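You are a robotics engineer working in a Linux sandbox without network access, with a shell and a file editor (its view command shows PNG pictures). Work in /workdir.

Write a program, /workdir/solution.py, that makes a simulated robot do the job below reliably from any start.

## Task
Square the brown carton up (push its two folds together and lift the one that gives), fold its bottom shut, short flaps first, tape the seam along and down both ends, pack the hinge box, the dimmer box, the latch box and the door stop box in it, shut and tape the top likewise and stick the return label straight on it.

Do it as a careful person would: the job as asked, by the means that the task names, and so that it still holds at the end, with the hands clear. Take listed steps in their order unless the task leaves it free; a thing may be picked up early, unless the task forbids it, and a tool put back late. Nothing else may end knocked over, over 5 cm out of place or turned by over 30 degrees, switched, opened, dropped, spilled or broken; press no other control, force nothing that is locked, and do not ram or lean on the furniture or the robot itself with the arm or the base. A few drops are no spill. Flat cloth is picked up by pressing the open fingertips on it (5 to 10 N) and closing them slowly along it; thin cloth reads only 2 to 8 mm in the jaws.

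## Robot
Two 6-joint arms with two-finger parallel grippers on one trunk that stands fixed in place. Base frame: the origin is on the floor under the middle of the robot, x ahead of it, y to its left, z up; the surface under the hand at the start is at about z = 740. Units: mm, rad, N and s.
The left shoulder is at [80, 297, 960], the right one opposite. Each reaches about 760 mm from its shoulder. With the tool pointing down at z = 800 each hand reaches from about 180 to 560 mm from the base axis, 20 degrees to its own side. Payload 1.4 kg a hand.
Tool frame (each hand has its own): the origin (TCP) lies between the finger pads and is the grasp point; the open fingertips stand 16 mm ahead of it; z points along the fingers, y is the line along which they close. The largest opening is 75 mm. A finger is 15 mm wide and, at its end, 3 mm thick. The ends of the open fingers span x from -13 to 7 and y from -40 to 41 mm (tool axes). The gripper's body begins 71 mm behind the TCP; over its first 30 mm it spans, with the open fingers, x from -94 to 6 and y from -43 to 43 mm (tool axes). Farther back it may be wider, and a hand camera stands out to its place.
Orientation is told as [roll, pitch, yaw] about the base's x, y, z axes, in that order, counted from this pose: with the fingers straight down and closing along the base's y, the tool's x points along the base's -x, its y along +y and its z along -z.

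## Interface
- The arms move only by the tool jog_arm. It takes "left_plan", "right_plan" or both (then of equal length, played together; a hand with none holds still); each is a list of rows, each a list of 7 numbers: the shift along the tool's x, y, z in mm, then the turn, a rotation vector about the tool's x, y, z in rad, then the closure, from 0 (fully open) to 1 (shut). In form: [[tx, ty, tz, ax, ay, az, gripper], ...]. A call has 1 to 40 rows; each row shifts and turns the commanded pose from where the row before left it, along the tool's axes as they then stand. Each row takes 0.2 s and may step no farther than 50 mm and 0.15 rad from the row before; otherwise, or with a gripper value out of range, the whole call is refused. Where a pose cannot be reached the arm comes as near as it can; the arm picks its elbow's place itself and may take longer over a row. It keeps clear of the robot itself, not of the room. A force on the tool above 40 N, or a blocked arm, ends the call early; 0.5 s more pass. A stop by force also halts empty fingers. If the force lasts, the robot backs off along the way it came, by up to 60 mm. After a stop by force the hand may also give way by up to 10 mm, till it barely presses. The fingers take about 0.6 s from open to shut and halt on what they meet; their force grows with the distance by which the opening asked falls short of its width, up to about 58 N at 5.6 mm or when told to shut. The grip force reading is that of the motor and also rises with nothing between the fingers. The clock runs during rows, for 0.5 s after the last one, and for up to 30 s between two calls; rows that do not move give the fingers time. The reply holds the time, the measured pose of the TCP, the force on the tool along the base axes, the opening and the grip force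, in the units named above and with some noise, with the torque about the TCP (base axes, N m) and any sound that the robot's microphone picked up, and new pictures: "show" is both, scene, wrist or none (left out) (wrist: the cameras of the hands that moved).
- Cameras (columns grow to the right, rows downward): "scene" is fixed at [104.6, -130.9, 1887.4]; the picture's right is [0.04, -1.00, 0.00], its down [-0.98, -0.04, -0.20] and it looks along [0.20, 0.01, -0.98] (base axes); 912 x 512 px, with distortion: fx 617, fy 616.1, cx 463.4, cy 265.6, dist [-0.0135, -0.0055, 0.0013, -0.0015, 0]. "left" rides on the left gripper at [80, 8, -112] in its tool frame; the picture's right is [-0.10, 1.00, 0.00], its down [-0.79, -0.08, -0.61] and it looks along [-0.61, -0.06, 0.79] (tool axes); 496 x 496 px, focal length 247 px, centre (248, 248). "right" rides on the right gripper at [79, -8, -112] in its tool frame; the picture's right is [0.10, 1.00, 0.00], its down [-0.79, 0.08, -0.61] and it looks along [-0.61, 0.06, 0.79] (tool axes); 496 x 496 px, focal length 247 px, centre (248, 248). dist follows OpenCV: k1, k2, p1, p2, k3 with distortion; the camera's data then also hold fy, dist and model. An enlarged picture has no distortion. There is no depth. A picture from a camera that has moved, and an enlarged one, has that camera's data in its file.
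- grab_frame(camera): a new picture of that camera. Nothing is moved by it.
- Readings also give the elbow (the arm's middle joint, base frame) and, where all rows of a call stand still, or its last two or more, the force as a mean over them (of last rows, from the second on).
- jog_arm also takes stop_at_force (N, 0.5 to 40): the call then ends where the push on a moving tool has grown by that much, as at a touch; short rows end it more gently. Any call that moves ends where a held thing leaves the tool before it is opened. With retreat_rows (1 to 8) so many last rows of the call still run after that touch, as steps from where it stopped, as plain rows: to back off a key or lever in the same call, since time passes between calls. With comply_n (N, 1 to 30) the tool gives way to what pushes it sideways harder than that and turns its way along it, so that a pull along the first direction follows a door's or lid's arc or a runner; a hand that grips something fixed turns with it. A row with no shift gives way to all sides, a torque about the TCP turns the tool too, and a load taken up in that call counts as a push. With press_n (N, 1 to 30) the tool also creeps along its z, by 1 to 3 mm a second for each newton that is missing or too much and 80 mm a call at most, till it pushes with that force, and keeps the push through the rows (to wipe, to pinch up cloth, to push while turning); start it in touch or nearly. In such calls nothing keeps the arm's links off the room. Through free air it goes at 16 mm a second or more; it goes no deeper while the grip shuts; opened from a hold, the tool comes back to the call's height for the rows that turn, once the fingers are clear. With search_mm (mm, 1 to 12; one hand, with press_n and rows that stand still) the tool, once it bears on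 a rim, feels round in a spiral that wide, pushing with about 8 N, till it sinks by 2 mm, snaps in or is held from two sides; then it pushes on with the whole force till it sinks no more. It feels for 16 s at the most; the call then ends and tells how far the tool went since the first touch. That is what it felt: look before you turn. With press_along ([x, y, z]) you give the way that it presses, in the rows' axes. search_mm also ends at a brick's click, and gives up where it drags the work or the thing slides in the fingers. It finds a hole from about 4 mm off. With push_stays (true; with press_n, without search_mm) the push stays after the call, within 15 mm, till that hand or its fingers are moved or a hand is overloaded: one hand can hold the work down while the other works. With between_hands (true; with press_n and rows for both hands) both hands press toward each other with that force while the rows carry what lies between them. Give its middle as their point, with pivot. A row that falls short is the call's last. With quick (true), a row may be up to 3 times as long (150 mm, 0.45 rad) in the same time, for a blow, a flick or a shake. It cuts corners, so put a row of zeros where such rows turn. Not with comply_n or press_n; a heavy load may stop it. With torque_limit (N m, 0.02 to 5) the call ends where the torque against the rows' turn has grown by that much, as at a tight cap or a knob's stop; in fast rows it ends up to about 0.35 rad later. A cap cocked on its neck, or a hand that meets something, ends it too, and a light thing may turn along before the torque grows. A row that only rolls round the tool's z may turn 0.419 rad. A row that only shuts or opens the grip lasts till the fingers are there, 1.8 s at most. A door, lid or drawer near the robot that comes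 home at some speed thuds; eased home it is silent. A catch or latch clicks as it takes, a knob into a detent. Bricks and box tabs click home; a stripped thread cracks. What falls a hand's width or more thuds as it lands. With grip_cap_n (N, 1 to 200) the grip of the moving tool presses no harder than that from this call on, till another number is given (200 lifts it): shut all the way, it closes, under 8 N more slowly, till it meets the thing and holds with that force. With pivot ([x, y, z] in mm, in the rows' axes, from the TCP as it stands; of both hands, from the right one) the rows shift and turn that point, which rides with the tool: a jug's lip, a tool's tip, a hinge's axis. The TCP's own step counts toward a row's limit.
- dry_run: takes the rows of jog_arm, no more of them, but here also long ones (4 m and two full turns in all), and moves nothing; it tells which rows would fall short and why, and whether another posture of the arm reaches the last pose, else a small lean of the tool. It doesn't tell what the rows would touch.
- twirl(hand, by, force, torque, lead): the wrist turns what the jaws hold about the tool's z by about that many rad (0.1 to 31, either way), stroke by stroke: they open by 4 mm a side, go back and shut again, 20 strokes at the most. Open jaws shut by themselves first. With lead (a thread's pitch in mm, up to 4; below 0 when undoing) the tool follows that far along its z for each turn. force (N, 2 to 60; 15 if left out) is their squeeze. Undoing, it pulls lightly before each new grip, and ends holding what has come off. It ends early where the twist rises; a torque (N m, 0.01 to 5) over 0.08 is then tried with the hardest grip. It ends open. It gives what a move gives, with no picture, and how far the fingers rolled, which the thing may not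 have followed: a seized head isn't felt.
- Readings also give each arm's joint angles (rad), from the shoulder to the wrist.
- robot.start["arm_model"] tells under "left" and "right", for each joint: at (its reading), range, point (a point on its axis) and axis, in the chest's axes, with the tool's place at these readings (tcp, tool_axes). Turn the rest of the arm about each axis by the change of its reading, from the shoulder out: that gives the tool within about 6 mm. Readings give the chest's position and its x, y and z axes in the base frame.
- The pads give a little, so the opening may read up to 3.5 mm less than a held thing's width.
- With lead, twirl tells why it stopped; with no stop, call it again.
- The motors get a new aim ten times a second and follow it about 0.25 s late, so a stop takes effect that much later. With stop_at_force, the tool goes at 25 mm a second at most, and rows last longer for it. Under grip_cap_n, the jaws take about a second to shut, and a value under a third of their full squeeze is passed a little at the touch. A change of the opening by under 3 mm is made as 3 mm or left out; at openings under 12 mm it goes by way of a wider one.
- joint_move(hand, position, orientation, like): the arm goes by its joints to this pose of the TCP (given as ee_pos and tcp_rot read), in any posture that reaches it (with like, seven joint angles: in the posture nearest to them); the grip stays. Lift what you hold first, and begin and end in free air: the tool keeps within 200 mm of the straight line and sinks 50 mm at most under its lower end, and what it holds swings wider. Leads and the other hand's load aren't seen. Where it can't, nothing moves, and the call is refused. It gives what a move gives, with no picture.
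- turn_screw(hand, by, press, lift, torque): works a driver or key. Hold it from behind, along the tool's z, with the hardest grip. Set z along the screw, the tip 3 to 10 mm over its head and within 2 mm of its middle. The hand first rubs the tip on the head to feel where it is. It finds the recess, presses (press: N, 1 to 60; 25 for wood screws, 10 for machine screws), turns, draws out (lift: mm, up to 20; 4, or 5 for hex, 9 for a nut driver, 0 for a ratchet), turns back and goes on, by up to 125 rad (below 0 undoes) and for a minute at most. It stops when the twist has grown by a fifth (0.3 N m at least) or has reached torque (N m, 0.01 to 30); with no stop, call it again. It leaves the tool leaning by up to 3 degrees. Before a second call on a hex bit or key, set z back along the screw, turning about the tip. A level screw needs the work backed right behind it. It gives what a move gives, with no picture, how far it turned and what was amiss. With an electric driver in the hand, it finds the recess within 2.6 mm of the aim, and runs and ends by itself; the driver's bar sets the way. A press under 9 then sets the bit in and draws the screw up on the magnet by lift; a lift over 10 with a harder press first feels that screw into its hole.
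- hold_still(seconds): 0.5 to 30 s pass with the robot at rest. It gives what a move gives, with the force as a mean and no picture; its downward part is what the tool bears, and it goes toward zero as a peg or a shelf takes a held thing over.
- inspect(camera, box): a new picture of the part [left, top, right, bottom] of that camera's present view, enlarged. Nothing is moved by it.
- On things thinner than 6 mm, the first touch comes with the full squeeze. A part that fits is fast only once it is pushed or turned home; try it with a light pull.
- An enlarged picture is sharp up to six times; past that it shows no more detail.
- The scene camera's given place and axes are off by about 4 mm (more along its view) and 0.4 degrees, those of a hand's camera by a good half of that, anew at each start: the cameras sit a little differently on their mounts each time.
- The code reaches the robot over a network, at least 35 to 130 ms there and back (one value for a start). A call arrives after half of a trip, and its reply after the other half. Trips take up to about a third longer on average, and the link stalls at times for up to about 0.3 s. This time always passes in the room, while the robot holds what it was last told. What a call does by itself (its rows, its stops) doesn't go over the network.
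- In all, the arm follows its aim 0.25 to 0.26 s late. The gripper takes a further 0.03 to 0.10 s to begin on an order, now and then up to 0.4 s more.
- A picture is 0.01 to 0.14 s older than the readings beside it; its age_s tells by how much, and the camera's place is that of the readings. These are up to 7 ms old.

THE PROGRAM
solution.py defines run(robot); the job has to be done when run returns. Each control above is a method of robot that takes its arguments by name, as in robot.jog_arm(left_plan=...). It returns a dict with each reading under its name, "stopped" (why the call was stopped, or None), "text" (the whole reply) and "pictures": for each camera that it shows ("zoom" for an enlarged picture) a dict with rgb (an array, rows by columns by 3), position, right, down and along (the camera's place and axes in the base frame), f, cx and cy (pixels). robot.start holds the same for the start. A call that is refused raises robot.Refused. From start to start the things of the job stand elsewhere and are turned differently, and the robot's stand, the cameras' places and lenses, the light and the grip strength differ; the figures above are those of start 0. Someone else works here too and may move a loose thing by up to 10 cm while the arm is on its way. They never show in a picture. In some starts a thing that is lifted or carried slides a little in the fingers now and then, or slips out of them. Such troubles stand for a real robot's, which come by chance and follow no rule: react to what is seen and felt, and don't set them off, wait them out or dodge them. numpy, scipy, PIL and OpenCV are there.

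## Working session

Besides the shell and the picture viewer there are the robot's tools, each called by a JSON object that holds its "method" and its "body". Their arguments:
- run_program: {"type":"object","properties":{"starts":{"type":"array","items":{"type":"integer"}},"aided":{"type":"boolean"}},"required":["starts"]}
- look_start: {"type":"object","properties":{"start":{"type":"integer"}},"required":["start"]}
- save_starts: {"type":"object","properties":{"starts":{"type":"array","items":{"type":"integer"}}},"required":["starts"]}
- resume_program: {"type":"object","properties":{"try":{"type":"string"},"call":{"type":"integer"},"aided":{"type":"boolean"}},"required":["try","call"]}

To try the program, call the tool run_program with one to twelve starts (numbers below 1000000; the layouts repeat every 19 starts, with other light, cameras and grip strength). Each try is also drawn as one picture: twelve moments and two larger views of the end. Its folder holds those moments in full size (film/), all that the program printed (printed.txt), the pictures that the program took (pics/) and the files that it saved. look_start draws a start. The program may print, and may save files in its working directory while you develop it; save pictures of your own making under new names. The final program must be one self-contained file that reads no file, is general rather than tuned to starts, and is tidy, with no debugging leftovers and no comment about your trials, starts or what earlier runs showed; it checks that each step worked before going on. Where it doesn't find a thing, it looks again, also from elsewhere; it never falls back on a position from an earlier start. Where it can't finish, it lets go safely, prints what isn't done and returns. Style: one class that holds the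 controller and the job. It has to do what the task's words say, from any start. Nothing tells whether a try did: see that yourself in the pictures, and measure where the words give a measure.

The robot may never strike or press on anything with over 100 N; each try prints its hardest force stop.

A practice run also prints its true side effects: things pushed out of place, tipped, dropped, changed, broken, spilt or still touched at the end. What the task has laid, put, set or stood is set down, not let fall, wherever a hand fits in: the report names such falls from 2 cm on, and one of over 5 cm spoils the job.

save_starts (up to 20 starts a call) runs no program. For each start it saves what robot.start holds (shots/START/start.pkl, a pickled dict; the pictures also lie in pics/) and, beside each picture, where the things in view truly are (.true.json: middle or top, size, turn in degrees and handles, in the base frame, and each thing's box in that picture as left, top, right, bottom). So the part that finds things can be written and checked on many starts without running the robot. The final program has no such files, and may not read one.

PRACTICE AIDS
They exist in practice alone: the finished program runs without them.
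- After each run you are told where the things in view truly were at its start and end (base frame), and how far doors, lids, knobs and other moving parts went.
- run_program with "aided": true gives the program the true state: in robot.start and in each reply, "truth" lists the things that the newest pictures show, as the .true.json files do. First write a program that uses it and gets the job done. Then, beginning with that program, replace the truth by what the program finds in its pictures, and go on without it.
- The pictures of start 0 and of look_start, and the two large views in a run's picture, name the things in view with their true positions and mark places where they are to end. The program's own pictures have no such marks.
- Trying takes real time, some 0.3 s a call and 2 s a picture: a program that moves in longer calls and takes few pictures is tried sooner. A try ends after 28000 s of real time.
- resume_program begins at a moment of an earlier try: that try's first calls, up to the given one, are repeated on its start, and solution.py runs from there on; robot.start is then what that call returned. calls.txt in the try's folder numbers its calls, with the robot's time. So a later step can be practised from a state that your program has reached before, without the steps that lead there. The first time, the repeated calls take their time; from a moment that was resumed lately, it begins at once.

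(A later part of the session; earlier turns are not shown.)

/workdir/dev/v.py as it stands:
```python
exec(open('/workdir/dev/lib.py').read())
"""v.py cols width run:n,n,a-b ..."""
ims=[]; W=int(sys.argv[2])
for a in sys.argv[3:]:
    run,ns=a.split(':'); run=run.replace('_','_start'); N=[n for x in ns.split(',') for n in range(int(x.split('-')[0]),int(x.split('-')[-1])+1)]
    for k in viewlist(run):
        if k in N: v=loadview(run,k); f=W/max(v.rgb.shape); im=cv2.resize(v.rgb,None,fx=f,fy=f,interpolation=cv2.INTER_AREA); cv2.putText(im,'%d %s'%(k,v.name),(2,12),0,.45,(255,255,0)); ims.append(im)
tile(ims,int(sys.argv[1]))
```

{"method": "run_program", "body": {"starts": [60,63,72,74,75,59,61,62], "aided": true}}

```text
start 60: the program ran to its end; ended at 1078 s after 874 calls; force stops 0; side effects: none; picture: runs/102_start60/film.png
truly, at the start (base frame, mm): brown carton middle [454.0, 94.0, 742.0], turned -91.0 degrees; hinge box middle [422.0, 362.0, 754.0], turned 162.0 degrees; brown carton inside top [410.0, 95.0, 828.0], turned -91.0 degrees; dimmer box middle [612.0, 295.0, 759.0], turned -5.0 degrees; latch box middle [541.0, 393.0, 756.0], turned 92.0 degrees; door stop box middle [653.0, 150.0, 757.0], turned -8.0 degrees; return label middle [547.0, -432.0, 815.0], turned -91.0 degrees; brown carton back bottom flap middle [358.0, -74.0, 752.0], turned to 0.0 degrees (shut 90.0, open 0.0); brown carton left bottom flap middle [365.0, 131.0, 749.0], turned to 0.0 degrees (shut 90.0, open 0.0); brown carton back wall middle [452.0, -75.0, 752.0], turned to 178.0 degrees (shut 90.0, open 0.0); brown carton front bottom flap middle [360.0, 96.0, 742.0], turned to 0.0 degrees (shut 90.0, open 0.0); brown carton left wall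 middle [455.0, 130.0, 749.0], turned to 2.0 degrees (shut 90.0, open 0.0); brown carton left top flap middle [545.0, 128.0, 749.0], turned to 0.0 degrees (shut 90.0, open 0.0); brown carton back top flap middle [545.0, -77.0, 752.0], turned to 0.0 degrees (shut 90.0, open 0.0); brown carton front top flap middle [548.0, 93.0, 742.0], turned to 0.0 degrees (shut 90.0, open 0.0); red tape gun middle [467.0, -297.0, 769.0], turned 1.0 degrees
truly, at the end (base frame, mm): brown carton middle [449.0, 51.0, 792.0], turned 5.0 degrees; return label middle [454.0, -455.0, 741.0], turned -24.0 degrees; brown carton back top flap middle [464.0, -78.0, 843.0], turned to 90.2 degrees (shut 90.0, open 0.0); brown carton left top flap middle [380.0, -42.0, 839.0], turned to 89.9 degrees (shut 90.0, open 0.0); brown carton back wall middle [468.0, -121.0, 792.0], turned to 90.8 degrees (shut 90.0, open 0.0); red tape gun middle [476.0, -299.0, 769.0], turned 2.0 degrees; brown carton front top flap middle [453.0, 8.0, 843.0], turned to 90.1 degrees (shut 90.0, open 0.0); brown carton left wall middle [337.0, -47.0, 792.0], turned to 89.2 degrees (shut 90.0, open 0.0); brown carton right top flap middle [537.0, -28.0, 839.0], turned to 89.9 degrees (shut 90.0, open 0.0); brown carton left bottom flap middle [380.0, -42.0, 745.0], turned to 89.7 degrees (shut 90.0, open 0.0); brown carton back bottom flap middle [464.0, -78.0, 742.0], turned to 90.0 degrees (shut 90.0, open 0.0); label feeder middle [572.0, -432.0, 777.0], turned -91.0 degrees; brown carton right wall middle [580.0, -24.0, 792.0], turned to 89.2 degrees (shut 90.0, open 0.0)
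truly, parts that move: brown carton back bottom flap turns from 90 (shut) to 0 (open) degrees: 0 at the start, -18.2 to 90.3 on the way, 90 at the end; brown carton left bottom flap turns from 90 (shut) to 0 (open) degrees: 0 at the start, 0 to 139 on the way, 89.7 at the end; brown carton back wall turns from 90 (shut) to 0 (open) degrees: 178 at the start, 45 to 178 on the way, 90.8 at the end; brown carton front bottom flap turns from 90 (shut) to 0 (open) degrees: 0 at the start, -24.1 to 90.3 on the way, 90 at the end; brown carton left wall turns from 90 (shut) to 0 (open) degrees: 2 at the start, 2 to 135 on the way, 89.2 at the end; brown carton left top flap turns from 90 (shut) to 0 (open) degrees: 0 at the start, -0.3 to 127.9 on the way, 89.9 at the end; brown carton back top flap turns from 90 (shut) to 0 (open) degrees: 0 at the start, -16.6 to 90.3 on the way, 90.2 at the end; brown carton front top flap turns from 90 (shut) to 0 (open) degrees: 0 at the start, -11.9 to 90.3 on the way, 90.1 at the end
  door stop box moved 15.0 #27
  door stop box moved 14.9 #31
  door stop box moved 12.4 #35
  door stop box moved 12.8 #39
  door stop box moved 11.0 #43
  !! room left -0.6 call 44
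  !! room left -5.5 call 45
  !! room left -11.8 call 46
  !! room left -19.6 call 47
  !! room left -18.1 call 48
  !! room left -14.7 call 49
  !! room left -14.5 call 50
  hinge box moved 55.7 #425
  hinge box moved 27.7 #461
  gun moved 8.3 #744
  gun moved 10.4 #778
  [809] the label was missed
While sticking the label on, the label was missed.
  search #824 label False sc-47 
  [836] the label is not to be seen
While sticking the label on, the label is not to be seen.
  search #851 label False sc-48 
  [863] the label is not to be seen
While sticking the label on, the label is not to be seen.
FAILED in label #874 Failed('sticking the label on did not succeed') [('repeat', 1409)]

start 63: the program ran to its end; ended at 1125 s after 874 calls; force stops 0; side effects: none; picture: runs/102_start63/film.png
truly, at the start (base frame, mm): brown carton middle [405.0, 155.0, 742.0], turned -93.0 degrees; hinge box middle [349.0, 374.0, 754.0], turned -88.0 degrees; brown carton inside top [361.0, 157.0, 828.0], turned -93.0 degrees; dimmer box middle [531.0, 391.0, 759.0], turned 120.0 degrees; latch box middle [664.0, 255.0, 756.0], turned -96.0 degrees; door stop box middle [622.0, 99.0, 757.0], turned -71.0 degrees; return label middle [459.0, -424.0, 815.0], turned -70.0 degrees; label feeder middle [484.0, -415.0, 777.0], turned -70.0 degrees; brown carton left bottom flap middle [317.0, 194.0, 749.0], turned to 0.0 degrees (shut 90.0, open 0.0); brown carton left wall middle [407.0, 190.0, 749.0], turned to 2.0 degrees (shut 90.0, open 0.0); brown carton front bottom flap middle [311.0, 159.0, 742.0], turned to 0.0 degrees (shut 90.0, open 0.0); brown carton left top flap middle [497.0, 186.0, 749.0], turned to 0.0 degrees (shut 90.0, open 0.0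); red tape gun middle [459.0, -214.0, 769.0], turned -7.0 degrees; brown carton front top flap middle [499.0, 151.0, 742.0], turned to 0.0 degrees (shut 90.0, open 0.0); brown carton right bottom flap middle [306.0, -46.0, 745.0], turned to -0.0 degrees (shut 90.0, open 0.0); brown carton right wall middle [396.0, -50.0, 745.0], turned to 2.0 degrees (shut 90.0, open 0.0)
truly, at the end (base frame, mm): brown carton middle [444.0, 70.0, 792.0], turned 8.0 degrees; return label middle [465.0, -58.0, 845.0], turned -82.0 degrees; label feeder middle [484.0, -415.0, 777.0], turned -70.0 degrees; red tape gun middle [468.0, -212.0, 769.0], turned -6.0 degrees; brown carton back wall middle [469.0, -102.0, 792.0], turned to 90.8 degrees (shut 90.0, open 0.0); brown carton back top flap middle [464.0, -59.0, 843.0], turned to 90.2 degrees (shut 90.0, open 0.0); brown carton front top flap middle [450.0, 28.0, 843.0], turned to 90.2 degrees (shut 90.0, open 0.0); brown carton left top flap middle [379.0, -25.0, 839.0], turned to 90.0 degrees (shut 90.0, open 0.0); brown carton left wall middle [336.0, -32.0, 792.0], turned to 89.2 degrees (shut 90.0, open 0.0); brown carton left bottom flap middle [379.0, -25.0, 745.0], turned to 89.7 degrees (shut 90.0, open 0.0); brown carton right top flap middle [535.0, -6.0, 839.0], turned to 90.0 degrees (shut 90.0, open 0.0); brown carton right wall middle [578.0, 0.0, 792.0], turned to 89.2 degrees (shut 90.0, open 0.0)
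truly, parts that move: brown carton left bottom flap turns from 90 (shut) to 0 (open) degrees: 0 at the start, -0.4 to 136.4 on the way, 89.7 at the end; brown carton left wall turns from 90 (shut) to 0 (open) degrees: 2 at the start, 2 to 135 on the way, 89.2 at the end; brown carton front bottom flap turns from 90 (shut) to 0 (open) degrees: 0 at the start, -24.4 to 90.3 on the way, 90 at the end; brown carton left top flap turns from 90 (shut) to 0 (open) degrees: 0 at the start, -1 to 126.2 on the way, 90 at the end; brown carton front top flap turns from 90 (shut) to 0 (open) degrees: 0 at the start, -17.1 to 90.3 on the way, 90.2 at the end; brown carton right bottom flap turns from 90 (shut) to 0 (open) degrees: -0 at the start, -1.1 to 138.3 on the way, 89.7 at the end; brown carton right wall turns from 90 (shut) to 0 (open) degrees: 2 at the start, 2 to 135 on the way, 89.2 at the end; brown carton back bottom flap turns from 90 (shut) to 0 (open) degrees: 0 at the start, -19.4 to 90.3 on the way, 90 at the end
  gun moved 10.7 #166
  [412] SHORT , approached as far as the arm can: row 1 (row 1: the arm can't take that pose from this posture; short by 0.0 mm and 0.052 rad)
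right joint
  [536] the latch box was missed
While packing, the latch box was missed.
  latch box moved 27.5 #541
  gun moved 9.9 #812
DONE label #874

start 72: the program ran to its end; ended at 1087 s after 856 calls; force stops 0; side effects: none; picture: runs/102_start72/film.png
truly, at the start (base frame, mm): brown carton middle [506.0, 145.0, 742.0], turned -90.0 degrees; hinge box middle [397.0, 365.0, 754.0], turned -91.0 degrees; brown carton inside top [461.0, 145.0, 828.0], turned -90.0 degrees; dimmer box middle [484.0, 365.0, 759.0], turned -92.0 degrees; latch box middle [571.0, 364.0, 756.0], turned -88.0 degrees; door stop box middle [715.0, 397.0, 757.0], turned 93.0 degrees; return label middle [604.0, -381.0, 815.0], turned -90.0 degrees; brown carton back bottom flap middle [411.0, -25.0, 752.0], turned to 0.0 degrees (shut 90.0, open 0.0); brown carton front bottom flap middle [412.0, 145.0, 742.0], turned to 0.0 degrees (shut 90.0, open 0.0); brown carton back wall middle [505.0, -25.0, 752.0], turned to 178.0 degrees (shut 90.0, open 0.0); brown carton left bottom flap middle [416.0, 180.0, 749.0], turned to 0.0 degrees (shut 90.0, open 0.0); brown carton left wall middle [506.0, 180.0, 749.0], turned to 2.0 degrees (shut 90.0, open 0.0); brown carton back top flap middle [599.0, -26.0, 752.0], turned to 0.0 degrees (shut 90.0, open 0.0); red tape gun middle [523.0, -246.0, 769.0], turned 2.0 degrees; brown carton front top flap middle [600.0, 144.0, 742.0], turned to 0.0 degrees (shut 90.0, open 0.0); brown carton left top flap middle [596.0, 179.0, 749.0], turned to 0.0 degrees (shut 90.0, open 0.0)
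truly, at the end (base frame, mm): brown carton middle [477.0, 68.0, 792.0], turned 7.0 degrees; return label middle [492.0, -59.0, 845.0], turned -83.0 degrees; brown carton back top flap middle [494.0, -61.0, 843.0], turned to 90.2 degrees (shut 90.0, open 0.0); brown carton left top flap middle [410.0, -27.0, 839.0], turned to 90.0 degrees (shut 90.0, open 0.0); brown carton back wall middle [499.0, -104.0, 792.0], turned to 90.7 degrees (shut 90.0, open 0.0); brown carton left wall middle [367.0, -32.0, 792.0], turned to 89.3 degrees (shut 90.0, open 0.0); red tape gun middle [531.0, -247.0, 769.0], turned 2.0 degrees; brown carton front top flap middle [482.0, 25.0, 843.0], turned to 90.2 degrees (shut 90.0, open 0.0); brown carton left bottom flap middle [410.0, -27.0, 745.0], turned to 89.7 degrees (shut 90.0, open 0.0); brown carton right top flap middle [566.0, -9.0, 839.0], turned to 90.0 degrees (shut 90.0, open 0.0); label feeder middle [629.0, -381.0, 777.0], turned -90.0 degrees; brown carton right wall middle [609.0, -4.0, 792.0], turned to 89.3 degrees (shut 90.0, open 0.0)
truly, parts that move: brown carton back bottom flap turns from 90 (shut) to 0 (open) degrees: 0 at the start, -16.9 to 90.3 on the way, 90 at the end; brown carton front bottom flap turns from 90 (shut) to 0 (open) degrees: 0 at the start, -24.1 to 90.3 on the way, 90 at the end; brown carton back wall turns from 90 (shut) to 0 (open) degrees: 178 at the start, 45 to 178 on the way, 90.7 at the end; brown carton left bottom flap turns from 90 (shut) to 0 (open) degrees: 0 at the start, -0.3 to 142.8 on the way, 89.7 at the end; brown carton left wall turns from 90 (shut) to 0 (open) degrees: 2 at the start, 2 to 135 on the way, 89.3 at the end; brown carton back top flap turns from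 90 (shut) to 0 (open) degrees: 0 at the start, -22.3 to 90.3 on the way, 90.2 at the end; brown carton front top flap turns from 90 (shut) to 0 (open) degrees: 0 at the start, -12.3 to 90.3 on the way, 90.2 at the end; brown carton left top flap turns from 90 (shut) to 0 (open) degrees: 0 at the start, -0.6 to 129.7 on the way, 90 at the end
# right a short flap [18] -1 (0.0s)
  [179] the right hand was held back
While shutting and taping, the right hand was held back.
# right a short flap [18] -1 (0.0s)
  held #256 gun [-1.8 -0.1 -1.2  0.6 -2.4  0.5] 33.5
  !! room right -5.3 call 366
  search #588 dimmer box False sc35 
  gun moved 8.5 #793
DONE label #856

start 74: the program ran to its end; ended at 1116 s after 890 calls; force stops 0; side effects: none; picture: runs/102_start74/film.png
truly, at the start (base frame, mm): brown carton middle [451.0, 72.0, 742.0], turned -82.0 degrees; hinge box middle [363.0, 297.0, 754.0], turned 87.0 degrees; brown carton inside top [407.0, 65.0, 828.0], turned -82.0 degrees; dimmer box middle [371.0, 443.0, 759.0], turned 97.0 degrees; latch box middle [559.0, 368.0, 756.0], turned 10.0 degrees; door stop box middle [737.0, 332.0, 757.0], turned -80.0 degrees; return label middle [535.0, -480.0, 815.0], turned -90.0 degrees; brown carton left bottom flap middle [357.0, 94.0, 749.0], turned to 0.0 degrees (shut 90.0, open 0.0); red tape gun middle [432.0, -290.0, 769.0], turned 4.0 degrees; brown carton left wall middle [446.0, 106.0, 749.0], turned to 2.0 degrees (shut 90.0, open 0.0); brown carton front bottom flap middle [358.0, 58.0, 742.0], turned to 0.0 degrees (shut 90.0, open 0.0); label feeder middle [561.0, -480.0, 777.0], turned -90.0 degrees; brown carton left top flap middle [535.0, 119.0, 749.0], turned to 0.0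 degrees (shut 90.0, open 0.0); brown carton right bottom flap middle [391.0, -144.0, 745.0], turned to -0.0 degrees (shut 90.0, open 0.0); brown carton front top flap middle [544.0, 85.0, 742.0], turned to 0.0 degrees (shut 90.0, open 0.0); brown carton back bottom flap middle [382.0, -110.0, 752.0], turned to 0.0 degrees (shut 90.0, open 0.0)
truly, at the end (base frame, mm): brown carton middle [441.0, 50.0, 792.0], turned 4.0 degrees; return label middle [454.0, -78.0, 845.0], turned -86.0 degrees; brown carton back top flap middle [452.0, -80.0, 843.0], turned to 90.2 degrees (shut 90.0, open 0.0); red tape gun middle [439.0, -291.0, 769.0], turned 4.0 degrees; brown carton left top flap middle [369.0, -42.0, 839.0], turned to 90.0 degrees (shut 90.0, open 0.0); brown carton back wall middle [455.0, -123.0, 792.0], turned to 90.9 degrees (shut 90.0, open 0.0); brown carton front top flap middle [444.0, 7.0, 843.0], turned to 90.2 degrees (shut 90.0, open 0.0); brown carton left wall middle [326.0, -45.0, 792.0], turned to 89.1 degrees (shut 90.0, open 0.0); brown carton right top flap middle [527.0, -32.0, 839.0], turned to 90.0 degrees (shut 90.0, open 0.0); brown carton left bottom flap middle [369.0, -42.0, 745.0], turned to 89.7 degrees (shut 90.0, open 0.0); brown carton right wall middle [570.0, -29.0, 792.0], turned to 89.1 degrees (shut 90.0, open 0.0); label feeder middle [561.0, -480.0, 777.0], turned -90.0 degrees
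truly, parts that move: brown carton left bottom flap turns from 90 (shut) to 0 (open) degrees: 0 at the start, -0.4 to 139.8 on the way, 89.7 at the end; brown carton left wall turns from 90 (shut) to 0 (open) degrees: 2 at the start, 2 to 135 on the way, 89.1 at the end; brown carton front bottom flap turns from 90 (shut) to 0 (open) degrees: 0 at the start, -23.8 to 90.3 on the way, 90 at the end; brown carton left top flap turns from 90 (shut) to 0 (open) degrees: 0 at the start, -0.8 to 125.8 on the way, 90 at the end; brown carton right bottom flap turns from 90 (shut) to 0 (open) degrees: -0 at the start, -0.8 to 132.9 on the way, 89.7 at the end; brown carton front top flap turns from 90 (shut) to 0 (open) degrees: 0 at the start, -13.2 to 90.3 on the way, 90.2 at the end; brown carton back bottom flap turns from 90 (shut) to 0 (open) degrees: 0 at the start, -17.9 to 90.3 on the way, 90 at the end; brown carton back wall turns from 90 (shut) to 0 (open) degrees: 178 at the start, 45 to 178 on the way, 90.9 at the end
  [106] STOP stopped in row 7 (right hand): the held thing left the tool; the commanded pose is now the
  [107] the gun slipped out
While moving the tape gun, the gun slipped out.
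  gun moved 16.6 #112
  [442] STOP stopped in row 6 (left hand): the held thing left the tool; the commanded pose is now the 
While packing, the left arm was stopped on its way.
  search #447 dimmer box False sc-39 
  dimmer box moved 87.5 #450
  search #481 dimmer box False sc31 
  held #597 door stop box [ 3.  -0.2 -2.5 -0.2 -0.7 -0. ] 35.3
DONE label #890

start 75: the program ran to its end; ended at 513 s after 365 calls; force stops 0; side effects: none; picture: runs/102_start75/film.png
truly, at the start (base frame, mm): hinge box middle [347.0, 65.0, 754.0], turned -134.0 degrees; brown carton inside top [243.0, -140.0, 828.0], turned -133.0 degrees; dimmer box middle [461.0, -278.0, 759.0], turned -146.0 degrees; latch box middle [417.0, 6.0, 756.0], turned -101.0 degrees; door stop box middle [578.0, -145.0, 757.0], turned 43.0 degrees; return label middle [-12.0, -621.0, 815.0], turned -133.0 degrees; leaflet middle [475.0, -476.0, 873.0], turned -133.0 degrees; brown carton left top flap middle [365.0, -207.0, 749.0], turned to 0.0 degrees (shut 90.0, open 0.0); brown carton front top flap middle [344.0, -235.0, 742.0], turned to 0.0 degrees (shut 90.0, open 0.0); brown carton back top flap middle [228.0, -359.0, 752.0], turned to 0.0 degrees (shut 90.0, open 0.0); brown carton left wall middle [300.0, -145.0, 749.0], turned to 2.0 degrees (shut 90.0, open 0.0); brown carton back wall middle [159.0, -295.0, 752.0], turned to 178.0 degrees (shut 90.0, open 0.0); brown carton left bottom flap middle [235.0, -84.0, 749.0], turned to 0.0 degrees (shut 90.0, open 0.0); brown carton front bottom flap middle [208.0, -107.0, 742.0], turned to 0.0 degrees (shut 90.0, open 0.0); brown carton back bottom flap middle [91.0, -230.0, 752.0], turned to 0.0 degrees (shut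 90.0, open 0.0); red tape gun middle [21.0, -468.0, 769.0], turned -41.0 degrees
truly, at the end (base frame, mm): brown carton middle [419.0, 0.0, 742.0], turned -96.0 degrees; hinge box middle [135.0, -733.0, 754.0], turned 99.0 degrees; dimmer box middle [227.0, -644.0, 759.0], turned 115.0 degrees; latch box middle [220.0, -807.0, 756.0], turned 66.0 degrees; door stop box middle [589.0, -205.0, 757.0], turned -70.0 degrees; return label middle [-12.0, -621.0, 815.0], turned -133.0 degrees; red tape gun middle [23.0, -494.0, 769.0], turned -28.0 degrees; label feeder middle [7.0, -639.0, 777.0], turned -133.0 degrees; brown carton left bottom flap middle [342.0, 120.0, 828.0], turned to -0.0 degrees (shut 90.0, open 0.0); brown carton left wall middle [432.0, 110.0, 828.0], turned to 82.5 degrees (shut 90.0, open 0.0); brown carton back bottom flap middle [324.0, -11.0, 914.0], turned to 0.0 degrees (shut 90.0, open 0.0); brown carton back wall middle [417.0, -22.0, 914.0], turned to 97.5 degrees (shut 90.0, open 0.0); brown carton left top flap middle [521.0, 100.0, 828.0], turned to -0.1 degrees (shut 90.0, open 0.0); brown carton back top flap middle [510.0, -32.0, 914.0], turned to 0.4 degrees (shut 90.0, open 0.0); brown carton front bottom flap middle [326.0, 10.0, 742.0], turned to 0.0 degrees (shut 90.0, open 0.0); brown carton right bottom flap middle [315.0, -122.0, 828.0], turned to -0.0 degrees (shut 90.0, open 0.0)
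truly, parts that move: brown carton left top flap turns from 90 (shut) to 0 (open) degrees: 0 at the start, -0.1 to 0 on the way, -0.1 at the end; brown carton front top flap turns from 90 (shut) to 0 (open) degrees: 0 at the start, 0 to 0.2 on the way, 0.2 at the end; brown carton back top flap turns from 90 (shut) to 0 (open) degrees: 0 at the start, 0 to 0.5 on the way, 0.4 at the end; brown carton left wall turns from 90 (shut) to 0 (open) degrees: 2 at the start, 2 to 135 on the way, 82.5 at the end; brown carton back wall turns from 90 (shut) to 0 (open) degrees: 178 at the start, 45 to 178 on the way, 97.5 at the end; brown carton left bottom flap turns from 90 (shut) to 0 (open) degrees: 0 at the start, 0 to 0 on the way, -0 at the end; brown carton front bottom flap turns from 90 (shut) to 0 (open) degrees: 0 at the start, 0 to 0 on the way, 0 at the end; brown carton back bottom flap turns from 90 (shut) to 0 (open) degrees: 0 at the start, 0 to 0 on the way, 0 at the end
  search #109 latch box True sc86 (-34,-11,-2)
  search #113 door stop box False sc9 
  door stop box moved 84.1 #116
  !! room right -0.4 call 132
  !! room right -5.3 call 133
  !! room right -10.5 call 134
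  !! room right -7.1 call 135
  door stop box moved 8.4 #142
!! grasp 21 -19
  gun moved 16.3 #268
!! grasp 9 -3
  [282] the gun is not seen in the hand
While moving the tape gun, the gun is not seen in the hand.
!! grasp 10 -2
  [315] the gun is not seen in the hand
While moving the tape gun, the gun is not seen in the hand.
  gun moved 8.8 #332
!! grasp 4 0
  [339] SHORT , approached as far as the arm can: row 1 (row 1: the arm would meet the robot's body; short by 7.0 mm and 0.0 rad)
right joints allow a tur
  [340] SHORT , approached as far as the arm can: row 1 (row 1: the arm would meet the robot's body; short by 11.0 mm and 0.017 rad)
right joints allow a 
  [341] SHORT , approached as far as the arm can: row 1 (row 1: the arm would meet the robot's body; short by 10.0 mm and 0.0 rad)
right joints allow a tu
  [343] the gun was missed
While moving the tape gun, the gun was missed.
!! grasp 4 -1
  [356] SHORT , approached as far as the arm can: row 1 (row 1: the arm would meet the robot's body; short by 8.0 mm and 0.0 rad)
right joints allow a tur
  [357] SHORT , approached as far as the arm can: row 1 (row 1: the arm would meet the robot's body; short by 11.0 mm and 0.017 rad)
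right joints allow a 
  [358] SHORT , approached as far as the arm can: row 1 (row 1: the arm would meet the robot's body; short by 9.0 mm and 0.0 rad)
right joints allow a tur
  [360] the gun was missed
While moving the tape gun, the gun was missed.
FAILED in stand #365 Failed('moving the tape gun did not succeed') [('move_gun', 1936), ('repeat', 1409)]

start 59: the program ran to its end; ended at 1108 s after 812 calls; force stops 0; side effects: none; picture: runs/102_start59/film.png
truly, at the start (base frame, mm): hinge box middle [350.0, 395.0, 754.0], turned 94.0 degrees; brown carton inside top [479.0, 269.0, 828.0], turned -93.0 degrees; dimmer box middle [431.0, 543.0, 759.0], turned 0.0 degrees; latch box middle [686.0, 470.0, 756.0], turned -144.0 degrees; door stop box middle [557.0, 471.0, 757.0], turned -9.0 degrees; return label middle [524.0, -342.0, 815.0], turned -77.0 degrees; brown carton left bottom flap middle [436.0, 307.0, 749.0], turned to 0.0 degrees (shut 90.0, open 0.0); brown carton back bottom flap middle [421.0, 102.0, 752.0], turned to 0.0 degrees (shut 90.0, open 0.0); brown carton right bottom flap middle [424.0, 67.0, 745.0], turned to -0.0 degrees (shut 90.0, open 0.0); brown carton front bottom flap middle [430.0, 272.0, 742.0], turned to 0.0 degrees (shut 90.0, open 0.0); brown carton left wall middle [526.0, 302.0, 749.0], turned to 2.0 degrees (shut 90.0, open 0.0); brown carton right wall middle [513.0, 62.0, 745.0], turned to 2.0 degrees (shut 90.0, open 0.0); brown carton back wall middle [515.0, 97.0, 752.0], turned to 178.0 degrees (shut 90.0, open 0.0); brown carton left top flap middle [615.0, 297.0, 749.0], turned to 0.0 degrees (shut 90.0, open 0.0); red tape gun middle [519.0, -145.0, 769.0], turned 7.0 degrees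; brown carton right top flap middle [603.0, 58.0, 745.0], turned to -0.0 degrees (shut 90.0, open 0.0)
truly, at the end (base frame, mm): brown carton middle [439.0, 107.0, 792.0], turned 11.0 degrees; return label middle [466.0, -19.0, 845.0], turned -79.0 degrees; brown carton front top flap middle [447.0, 65.0, 843.0], turned to 90.2 degrees (shut 90.0, open 0.0); brown carton left top flap middle [379.0, 7.0, 839.0], turned to 90.0 degrees (shut 90.0, open 0.0); brown carton right top flap middle [534.0, 36.0, 839.0], turned to 90.0 degrees (shut 90.0, open 0.0); brown carton left wall middle [337.0, -1.0, 792.0], turned to 89.2 degrees (shut 90.0, open 0.0); brown carton back top flap middle [466.0, -21.0, 843.0], turned to 90.2 degrees (shut 90.0, open 0.0); label feeder middle [549.0, -336.0, 777.0], turned -77.0 degrees; brown carton left bottom flap middle [379.0, 7.0, 745.0], turned to 89.7 degrees (shut 90.0, open 0.0); brown carton back wall middle [474.0, -63.0, 792.0], turned to 90.8 degrees (shut 90.0, open 0.0); brown carton right wall middle [576.0, 45.0, 792.0], turned to 89.2 degrees (shut 90.0, open 0.0); red tape gun middle [525.0, -145.0, 769.0], turned 7.0 degrees
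truly, parts that move: brown carton left bottom flap turns from 90 (shut) to 0 (open) degrees: 0 at the start, 0 to 142.2 on the way, 89.7 at the end; brown carton back bottom flap turns from 90 (shut) to 0 (open) degrees: 0 at the start, -18.3 to 90.3 on the way, 90 at the end; brown carton right bottom flap turns from 90 (shut) to 0 (open) degrees: -0 at the start, -0.1 to 131.3 on the way, 89.7 at the end; brown carton front bottom flap turns from 90 (shut) to 0 (open) degrees: 0 at the start, -30.8 to 90.3 on the way, 90 at the end; brown carton left wall turns from 90 (shut) to 0 (open) degrees: 2 at the start, 2 to 135 on the way, 89.2 at the end; brown carton right wall turns from 90 (shut) to 0 (open) degrees: 2 at the start, 2 to 135 on the way, 89.2 at the end; brown carton back wall turns from 90 (shut) to 0 (open) degrees: 178 at the start, 45 to 178 on the way, 90.8 at the end; brown carton left top flap turns from 90 (shut) to 0 (open) degrees: 0 at the start, -0.6 to 128.6 on the way, 90 at the end
  !! room right -0.3 call 1
  search #458 hinge box False sc29 
  search #461 hinge box False sc26 
  hinge box moved 18.0 #464
  !! room left -1.6 call 502
  !! room left -5.3 call 503
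  !! room left -11.8 call 504
  !! room left -10.7 call 505
  !! room left -8.2 call 506
  !! room left -16.5 call 507
  !! room left -3.5 call 508
  search #537 dimmer box False sc19 
  dimmer box moved 16.6 #540
DONE label #812

start 61: the program ran to its end; ended at 1170 s after 872 calls; force stops 0; side effects: none; picture: runs/102_start61/film.png
truly, at the start (base frame, mm): hinge box middle [323.0, 444.0, 754.0], turned -68.0 degrees; brown carton inside top [437.0, 202.0, 828.0], turned -85.0 degrees; dimmer box middle [431.0, 485.0, 759.0], turned -105.0 degrees; latch box middle [632.0, 495.0, 756.0], turned 91.0 degrees; door stop box middle [661.0, 351.0, 757.0], turned -172.0 degrees; return label middle [631.0, -307.0, 815.0], turned -85.0 degrees; brown carton back bottom flap middle [404.0, 28.0, 752.0], turned to 0.0 degrees (shut 90.0, open 0.0); brown carton left bottom flap middle [388.0, 232.0, 749.0], turned to 0.0 degrees (shut 90.0, open 0.0); brown carton right bottom flap middle [411.0, -7.0, 745.0], turned to -0.0 degrees (shut 90.0, open 0.0); brown carton front bottom flap middle [388.0, 197.0, 742.0], turned to 0.0 degrees (shut 90.0, open 0.0); brown carton left wall middle [478.0, 241.0, 749.0], turned to 2.0 degrees (shut 90.0, open 0.0); brown carton back wall middle [497.0, 37.0, 752.0], turned to 178.0 degrees (shut 90.0, open 0.0); brown carton right wall middle [501.0, 1.0, 745.0], turned to 2.0 degrees (shut 90.0, open 0.0); brown carton left top flap middle [567.0, 249.0, 749.0], turned to 0.0 degrees (shut 90.0, open 0.0); brown carton front top flap middle [574.0, 215.0, 742.0], turned to 0.0 degrees (shut 90.0, open 0.0); brown carton back top flap middle [591.0, 46.0, 752.0], turned to 0.0 degrees (shut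 90.0, open 0.0)
truly, at the end (base frame, mm): brown carton middle [444.0, 80.0, 792.0], turned 7.0 degrees; return label middle [460.0, -50.0, 845.0], turned -83.0 degrees; brown carton front top flap middle [449.0, 37.0, 843.0], turned to 90.2 degrees (shut 90.0, open 0.0); brown carton left top flap middle [377.0, -14.0, 839.0], turned to 89.9 degrees (shut 90.0, open 0.0); brown carton left wall middle [334.0, -20.0, 792.0], turned to 89.1 degrees (shut 90.0, open 0.0); brown carton back top flap middle [461.0, -49.0, 843.0], turned to 90.2 degrees (shut 90.0, open 0.0); brown carton right top flap middle [533.0, 3.0, 839.0], turned to 89.9 degrees (shut 90.0, open 0.0); brown carton back wall middle [466.0, -92.0, 792.0], turned to 90.9 degrees (shut 90.0, open 0.0); brown carton right wall middle [576.0, 8.0, 792.0], turned to 89.1 degrees (shut 90.0, open 0.0); red tape gun middle [542.0, -181.0, 769.0], turned 8.0 degrees
truly, parts that move: brown carton back bottom flap turns from 90 (shut) to 0 (open) degrees: 0 at the start, -17.8 to 90.3 on the way, 90 at the end; brown carton left bottom flap turns from 90 (shut) to 0 (open) degrees: 0 at the start, -0.3 to 140.9 on the way, 89.7 at the end; brown carton right bottom flap turns from 90 (shut) to 0 (open) degrees: -0 at the start, -0.6 to 135.5 on the way, 89.7 at the end; brown carton front bottom flap turns from 90 (shut) to 0 (open) degrees: 0 at the start, -24.7 to 90.3 on the way, 90 at the end; brown carton left wall turns from 90 (shut) to 0 (open) degrees: 2 at the start, 2 to 135 on the way, 89.1 at the end; brown carton back wall turns from 90 (shut) to 0 (open) degrees: 178 at the start, 45 to 178 on the way, 90.9 at the end; brown carton right wall turns from 90 (shut) to 0 (open) degrees: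 2 at the start, 2 to 135 on the way, 89.1 at the end; brown carton left top flap turns from 90 (shut) to 0 (open) degrees: 0 at the start, -1.4 to 130.1 on the way, 89.9 at the end
  [394] STOP stopped in row 6 (left hand): the held thing left the tool; the commanded pose is now the 
  [395] the hinge box slipped out
While packing, the hinge box slipped out.
  search #458 dimmer box False sc34 
  [523] the latch box was missed
While packing, the latch box was missed.
  search #597 dimmer box False sc19 
  search #600 dimmer box False sc35 
  dimmer box moved 10.9 #603
DONE label #872

start 62: the program ran to its end; ended at 1248 s after 977 calls; force stops 0; side effects: none; picture: runs/102_start62/film.png
truly, at the start (base frame, mm): brown carton middle [474.0, 213.0, 742.0], turned -101.0 degrees; hinge box middle [397.0, 406.0, 754.0], turned 146.0 degrees; brown carton inside top [430.0, 221.0, 828.0], turned -101.0 degrees; dimmer box middle [590.0, 495.0, 759.0], turned -67.0 degrees; latch box middle [759.0, 445.0, 756.0], turned 168.0 degrees; door stop box middle [674.0, 348.0, 757.0], turned 130.0 degrees; return label middle [531.0, -358.0, 815.0], turned -101.0 degrees; brown carton back bottom flap middle [350.0, 64.0, 752.0], turned to 0.0 degrees (shut 90.0, open 0.0); brown carton back wall middle [442.0, 46.0, 752.0], turned to 178.0 degrees (shut 90.0, open 0.0); brown carton left bottom flap middle [392.0, 264.0, 749.0], turned to 0.0 degrees (shut 90.0, open 0.0); brown carton front bottom flap middle [382.0, 230.0, 742.0], turned to 0.0 degrees (shut 90.0, open 0.0); brown carton left wall middle [481.0, 247.0, 749.0], turned to 2.0 degrees (shut 90.0, open 0.0); brown carton back top flap middle [534.0, 28.0, 752.0], turned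 to 0.0 degrees (shut 90.0, open 0.0); red tape gun middle [512.0, -191.0, 769.0], turned -2.0 degrees; brown carton left top flap middle [569.0, 230.0, 749.0], turned to 0.0 degrees (shut 90.0, open 0.0); brown carton front top flap middle [566.0, 195.0, 742.0], turned to 0.0 degrees (shut 90.0, open 0.0)
truly, at the end (base frame, mm): brown carton middle [412.0, 77.0, 792.0], turned 6.0 degrees; return label middle [422.0, -53.0, 845.0], turned -84.0 degrees; brown carton back top flap middle [427.0, -52.0, 843.0], turned to 90.2 degrees (shut 90.0, open 0.0); brown carton back wall middle [432.0, -95.0, 792.0], turned to 90.8 degrees (shut 90.0, open 0.0); brown carton left top flap middle [343.0, -16.0, 839.0], turned to 89.9 degrees (shut 90.0, open 0.0); brown carton front top flap middle [416.0, 34.0, 843.0], turned to 90.2 degrees (shut 90.0, open 0.0); brown carton left wall middle [301.0, -21.0, 792.0], turned to 89.2 degrees (shut 90.0, open 0.0); red tape gun middle [517.0, -189.0, 769.0], turned -2.0 degrees; label feeder middle [556.0, -363.0, 777.0], turned -101.0 degrees; brown carton right top flap middle [500.0, -2.0, 839.0], turned to 89.9 degrees (shut 90.0, open 0.0); brown carton left bottom flap middle [343.0, -16.0, 745.0], turned to 89.7 degrees (shut 90.0, open 0.0); brown carton front bottom flap middle [416.0, 34.0, 742.0], turned to 90.0 degrees (shut 90.0, open 0.0); brown carton right wall middle [543.0, 3.0, 792.0], turned to 89.2 degrees (shut 90.0, open 0.0)
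truly, parts that move: brown carton back bottom flap turns from 90 (shut) to 0 (open) degrees: 0 at the start, -17.6 to 90.3 on the way, 90 at the end; brown carton back wall turns from 90 (shut) to 0 (open) degrees: 178 at the start, 45 to 178 on the way, 90.8 at the end; brown carton left bottom flap turns from 90 (shut) to 0 (open) degrees: 0 at the start, 0 to 139.1 on the way, 89.7 at the end; brown carton front bottom flap turns from 90 (shut) to 0 (open) degrees: 0 at the start, -23.6 to 90.3 on the way, 90 at the end; brown carton left wall turns from 90 (shut) to 0 (open) degrees: 2 at the start, 2 to 135 on the way, 89.2 at the end; brown carton back top flap turns from 90 (shut) to 0 (open) degrees: 0 at the start, -17.4 to 90.3 on the way, 90.2 at the end; brown carton left top flap turns from 90 (shut) to 0 (open) degrees: 0 at the start, -0.9 to 128.5 on the way, 89.9 at the end; brown carton front top flap turns from 90 (shut) to 0 (open) degrees: 0 at the start, -13.7 to 90.3 on the way, 90.2 at the end
  search #506 hinge box False sc19 
  search #580 hinge box False sc31 
  hinge box moved 25.9 #583
  search #705 hinge box False sc23 
  gun moved 9.0 #912
DONE label #977
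```

```bash
cd /workdir; cat src/70_label.py; dev/notes.sh 102_start60 790 815 | cut -c1-170; cat /tmp/mc_out.txt
```

```text
    # ---- the label

    @staticmethod
    def hanging(place, bend):
        """The label, from where it is pinched: flat in its first third, and bending down from there."""
        parts, edge = [], place @ Pose((-5, 0, 0))
        for turn in (0, bend, bend / 4):
            edge = edge @ Pose(R=ry(turn)) @ Pose((38, 0, 0))
            parts.append(Block(edge @ Pose((-19, 0, 0)), (38, 76, 0.6), "white"))
        return parts

    def label_place(self):
        """The middle of the near flap."""
        return self.carton.pose @ Pose((-43, 0, Carton.HALF[2]), rz(-90))

    def swivel(self, spot):
        """Turn the shut carton to the left, with a push on each long wall."""
        stages, ways = [self.carton.moved(self.carton.spot.toward(spot, t)) for t in np.linspace(0, 1, 7)], {}
        for k, hand in enumerate(HANDS, 2):
            def way(lean):
                walls = [(stages[0], 22, 85), (stages[0], 22, 25), *[(c, 3, 25) for c in stages], (stages[-1], 22, 25), (stages[-1], 22, 85)]
                return [tip_at(c.wall(k)[0](gap, 85, up), self.astride(hand, c.wall(k)[0], lean)) for c, gap, up in walls]

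            ways[hand] = way(*self.choose(hand, way, product((20, 32, 8, 44, -5)), self.blocks("carton", *BOXES), 0, enough=8, what="a turn"))
        self.approach_carton(**{h: (ways[h][0], 0) for h in HANDS})
        self.move(**ways, speed=50, spin=20)
        self.put_carton(stages[-1])

    def stick_label(self):
        """Take the label by its free end, lay it on the near flap from the other end on, and press it down with the left hand."""
        top, blocks = self.label_place(), self.blocks("label") + self.things["label"][1:]

        def picking(hold, dip):
            label = self.spots["label"] @ LABEL.pose
            astride = label @ Pose((-36 - dip / 9, 0, -3), ry(dip)) @ Pose((-16, 0, 0)) @ hold
            pinch = label @ Pose((-21, 0, 0), ry(dip)) @ Pose((-34, 0, 0)) @ hold  # the free end is bent up from where it sticks
            return [astride.ahead(-38), astride, pinch, pinch + label.R @ vec(-25, 0, 65)]

        def laying(hold, dip):
            heights = (95, 66, 52, 38, 25, 33 * sin(dip))
            return [top @ Pose((57 - np.sqrt(108 ** 2 - min(up, 60) ** 2), 0, up), ry(dip)) @ hold for up in heights]

        def pressing(bearing, dip, roll, x=36, up=3):
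            return tip_at(top(x, 0, up), pointing(bearing, dip, roll))

        def plan(roll, bearing):
            hold = Pose(R=pointing(bearing, 0, roll))
            found = [self.best(dips, lambda dip, beat: self.rate("right", way(hold, dip), blocks, 24, touching=45, beat=beat), 5)
                     for way, dips in ((picking, (20, 26, 32, 40, 48, 56)), (laying, (20, 26, 32, 40)))]
            other, around = self.balls("right", laying(hold, found[1][0])[-1], 24), self.blocks("carton")
            found.append(self.best(product((-50, -20, -80, 10), (50, 65, 38), (0, 90, -90)),
                                   lambda style, beat: self.rate("left", [pressing(*style), pressing(*style, 50, 60)], around, 0, other, beat=beat), 8))
            return hold, *zip(*found)

        plans = (plan(*option) for option in product((90, -90), (0, 12, -12, 24, -24)))
        (hold, (steep, dip, style), rooms), room = self.best(plans, lambda plan, _: min(plan[2]), 5)
        self.note("label", steep, dip, style, rooms)
        self.need(room > -3, "the hands have no room for the label")
        before = picking(hold, steep)[0], max(24, 0.68 * steep)
        self.travel("right", *before)
        self.need(self.find("label") < 12, "the label was moved")
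        self.travel("right", *before)
        _, astride, pinch, lifted = picking(hold, steep)
        trim = self.settle(within=1.5, right=astride)["right"]
        self.play({"right": [(astride.toward(pinch, t) + trim, 1 - (1 - t) * before[1] / 75) for t in np.linspace(0, 1, 7)]})
        self.jaws("right", 0, grip_cap_n=200)
        self.go("right", lifted, speed=40)
        self.note("lifted")
        self.need(self.width("right") > 0.05, "the label was missed")
        self.watch("left", top(0, 0, 70), facing=unit(UP + top.R[:, 0]))
        self.held["right"] = placed(hold.inv(), chain((30, 0, 0, 30), (80, 0, -15, 38), 3))
        self.travel("right", laying(hold, dip)[0] + 25 * UP, speed=150)
        self.settle(within=1.5, right=laying(hold, dip)[0])
        tool, views = self.at("right"), self.screened(self.views_of(top(0, 0, 70), 130))
        x, score = fit(views, lambda x: self.hanging(tool @ hold.inv() @ Pose((*x[:2], 0), rz(x[2])), x[3]), [(2, 0, 0, 14)],
                       (7, 5, 6, 12), 16)
        self.note("hanging", x, score * 100)
        self.held["right"] = None
        x *= score > 0.35
        way = laying(Pose((*x[:2], 0), rz(x[2])).inv() @ hold, dip)
        trim = self.settle(within=1.2, right=way[0])["right"]
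        self.travel("left", pressing(*style, 75, 70), 0)
        for pose in way[1:]:
            self.go("right", pose + trim, speed=30, rest=1)
            self.note("lay")
        self.go("left", pressing(*style, 36, 15), speed=60)
        self.dab(pressing(*style))
        self.jaws("right", 10)
        self.note("opened")
        back = top.R @ vec(-45, 0, 3)
        self.go("right", [way[-1] + back, way[-1] + back + 60 * UP], speed=40)
        self.note("away")
        self.watch("right", top.p)
        for x in (0, -38):
            self.go("left", [self.aim("left").ahead(0) + 22 * UP, pressing(*style, x, 25)], speed=60)
            self.dab(pressing(*style, x))
        self.go("left", [self.aim("left").ahead(0), self.raised("left", 50)], speed=60)

    def dab(self, pose):
        self.go("left", [pose, pose.pushing(-9 * UP, pose(0, 0, 16))], speed=50, rest=4)
        self.note("dab")

    def labelled(self):
        """Whether the label is seen lying straight on the carton."""
        self.see_carton()
        top = self.label_place()
        x, score = fit(self.screened(self.views_of(top.p, 150)), lambda x: [Block(top @ Pose((*x[:2], 0.5), rz(x[2])), LABEL.size, "white")],
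                       [(0, 0, 0)], (20, 20, 15))
        self.note("labelled", x, score * 100)
        if score > 0.4 and abs(x[2]) > 8:
            print("The label lies %.0f degrees askew." % abs(x[2]))
        return score > 0.4
#795 carton 0 [450.6 -27.8 96.3 90.3] 84.9 |l e(-1,-2,-2) w74 |r e(0,0,0) w75
#795 carton #795 (451,-28,96) sq90 sc84 err(8,7,1,-1) (90,90,90,90) (90,90,90,90)
#798 labelled [0. 0. 0.] -48.4 |l e(-1,-2,-2) w74 |r e(0,0,0) w75
#798 label 20 32 [-50 50 0] [15. 5.5 14.7] |l e(-1,-2,-2) w74 |r e(0,0,0) w75
#802 search label 0 [ 545.7 -426.2 -0.2 0. ] 90.6 |l e(-1,-2,-2) w74 |r e(-1,1,2) w24
#808 lifted |l e(-1,-2,-2) w74 |r e(-1,-1,0) w0
#808 TROUBLE the label was missed |l e(-1,-2,-2) w74 |r e(-1,-1,0) w0 Btf=90 fbf=90 ftf=90 ltf=89 lw=89 rtf=89 (449,51,792) 5.0
== 2 ok 843s cpu16 !! grasp 4 6
== 7 ok 860s cpu187 !! room right -5.1 call 133
== 9 ok 857s cpu85 !! room right -5.1 call 133
== 13 ok 853s cpu16 !! grasp 2 3
== 17 ok 874s cpu31 !! grasp 4 -12 | !! grasp 4 6 | !! right standing carton up [0, -90, 36, 60] -7 (0.1s) | !! room right -5.1 call 102
== 22 ok 871s cpu23 !! there is no room at carton's folds | !! right standing carton up [0, -90, 36, 60] -15 (0.1s) | !! room right -8.4 call 83
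== 24 ok 841s cpu22 !! room right -0.0 call 70
== 27 ok 817s cpu24 !! grasp 3 1
== 28 ok 871s cpu26 !! room right -5.3 call 133
== 29 ok 849s cpu24 !! grasp 4 -12
== 36 ok 877s cpu37 !! grasp 4 -12 | !! grasp 4 1 | !! grasp 1 4
== 37 ok 838s cpu15 !! room right -5.9 call 246
== 42 ok 864s cpu20 !! grasp 3 6
== 45 ok 856s cpu21 !! grasp 4 -9 | !! grasp 4 6
== 47 ok 855s cpu33 !! room right -5.1 call 133
== 49 FAIL packing 844s cpu50 !! grasp 17 -2 | !! left hinge ['.', 108, -90] -37 (0.2s) | !! left hinge ['.', 92, -45] -38 (0.2s) | !! left hinge ['.', 108, 90] -40 (0.2s) | !! left hinge ['.', 52, 90] -43 (0.1s) | !! left hinge ['.', 108, -90] -40 (0.2s) | !!
== 53 ok 844s cpu19 !! right standing carton up [0, -90, 36, 60] -4 (0.1s)
== 55 ok 846s cpu22 !! room right -6.3 call 248
== 58 ok 858s cpu25 !! grasp 4 -2
== 59 ok 865s cpu30 !! room right -5.9 call 134
== 4000 ok 1057s cpu51 !! slide carton | !! grasp 27 -22 | !! grasp 4 5 | !! near wall -1 left travel
== 4001 ok 1042s cpu38 !! slide carton | !! grasp 27 -12 | !! near wall 3 left travel
== 4002 ok 1043s cpu37 !! slide carton | !! grasp 27 -13 | !! near wall 5 left bend_over | !! near wall 3 left travel
== 4003 ok 1052s cpu77 !! slide carton | !! grasp 27 -28 | !! grasp 4 5 | !! near wall -5 left travel | !! near wall 4 left bend_over
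== 4004 ok 1044s cpu44 !! slide carton | !! grasp 27 -20 | !! grasp 4 5 | !! near wall 9 left topple | !! near wall 0 left travel
== 4005 ok 1029s cpu41 !! slide carton | !! grasp 27 -16 | !! grasp 4 5 | !! near wall 4 left travel
== 4006 ok 1056s cpu86 !! slide carton | !! grasp 27 -26 | !! grasp 4 6 | !! near wall -6 left travel | !! near wall 1 left bend_over
== 4007 ok 1047s cpu83 !! slide carton | !! grasp 27 -26 | !! near wall 4 left travel
== 4008 ok 1042s cpu45 !! slide carton | !! grasp 11 -10 | !! near wall 1 left travel | !! near wall 3 left topple | !! near wall -7 left bend_over
== 4009 ok 1025s cpu45 !! slide carton | !! grasp 37 -16 | !! grasp 4 4 | !! near wall 5 left travel
== 5000 ok 912s cpu78 !! grasp 4 -12 | !! grasp 4 5
== 5001 ok 1054s cpu99 !! slide carton | !! grasp 4 -38 | !! grasp 1 8 | !! near wall 2 left travel
== 5002 ok 960s cpu87 !! there is no free place for latch | !! there is no free place for door stop | !! slide carton | !! grasp 4 -15 | !! grasp 4 6 | !! room right -5.1 call 357
== 5003 FAIL making room 180s cpu7 !! there is no free place for door stop | !! there is no free place for dimmer | !! near wall -2 left set_down | !! near wall -2 left release | !! near wall -23 left travel
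== 5004 FAIL making room 172s cpu4 !! there is no free place for latch
== 5005 FAIL making room 169s cpu3 !! there is no free place for latch | !! there is no free place for hinge | !! near wall 9 left travel | !! near wall 9 left set_down | !! near wall 9 left release
== 5006 ok 969s cpu38 !! slide carton | !! grasp 27 -13 | !! grasp 1 3
== 5007 ok 1048s cpu31 !! there is no free place for dimmer | !! slide carton | !! grasp 11 -3 | !! near wall 9 left bend_over | !! near wall 0 left travel | !! room right -13.4 call 334
== 6000 FAIL packing 472s cpu286 !! left door stop ['.', 92, -45] -38 (0.2s) | packing, no free way for left arm. | !! left door stop ['.', 92, -45] -38 (0.5s) | !! left door stop ['.', 92, -45] -38 (0.3s) | !! room left -50.8 call 296
== 6001 FAIL packing 812s cpu68 !! slide carton | !! left dimmer ['.', 108, -90] -37 (0.2s) | !! left dimmer ['.', 108, 90] -37 (0.2s) | !! left dimmer ['.', 42, 90] -41 (0.1s) | packing, no free way for left arm. | !! left dimmer ['.', 42, 90] -41 (0.2s) | !!
== 6002 FAIL packing 551s cpu229 !! left door stop ['.', 92, -45] -38 (0.1s) | packing, no free way for left arm. | !! left door stop ['.', 92, -45] -38 (0.2s) | !! room left -51.0 call 334
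== 6004 FAIL standing carton up 224s cpu29 !! slide carton | standing carton up, no free way for left arm. | !! near wall -52 right travel
== 6005 ok 841s cpu18 !! there is no room at carton's folds
== 6006 ok 864s cpu28 !! slide carton
ok: 78 of 86
```

```bash
cd /workdir && python3 dev/v.py 3 420 102_60:795-815; ls runs/102_start60/ | grep -E '^v(79|80|81)' | grep png | tr '\n' ' '
```

```text
v793.png v794.png v795.png v796.png v797.png v798.png v800.png v801.png v802.png v809.png v815.png v816.png v817.png v818.png v819.png 
```

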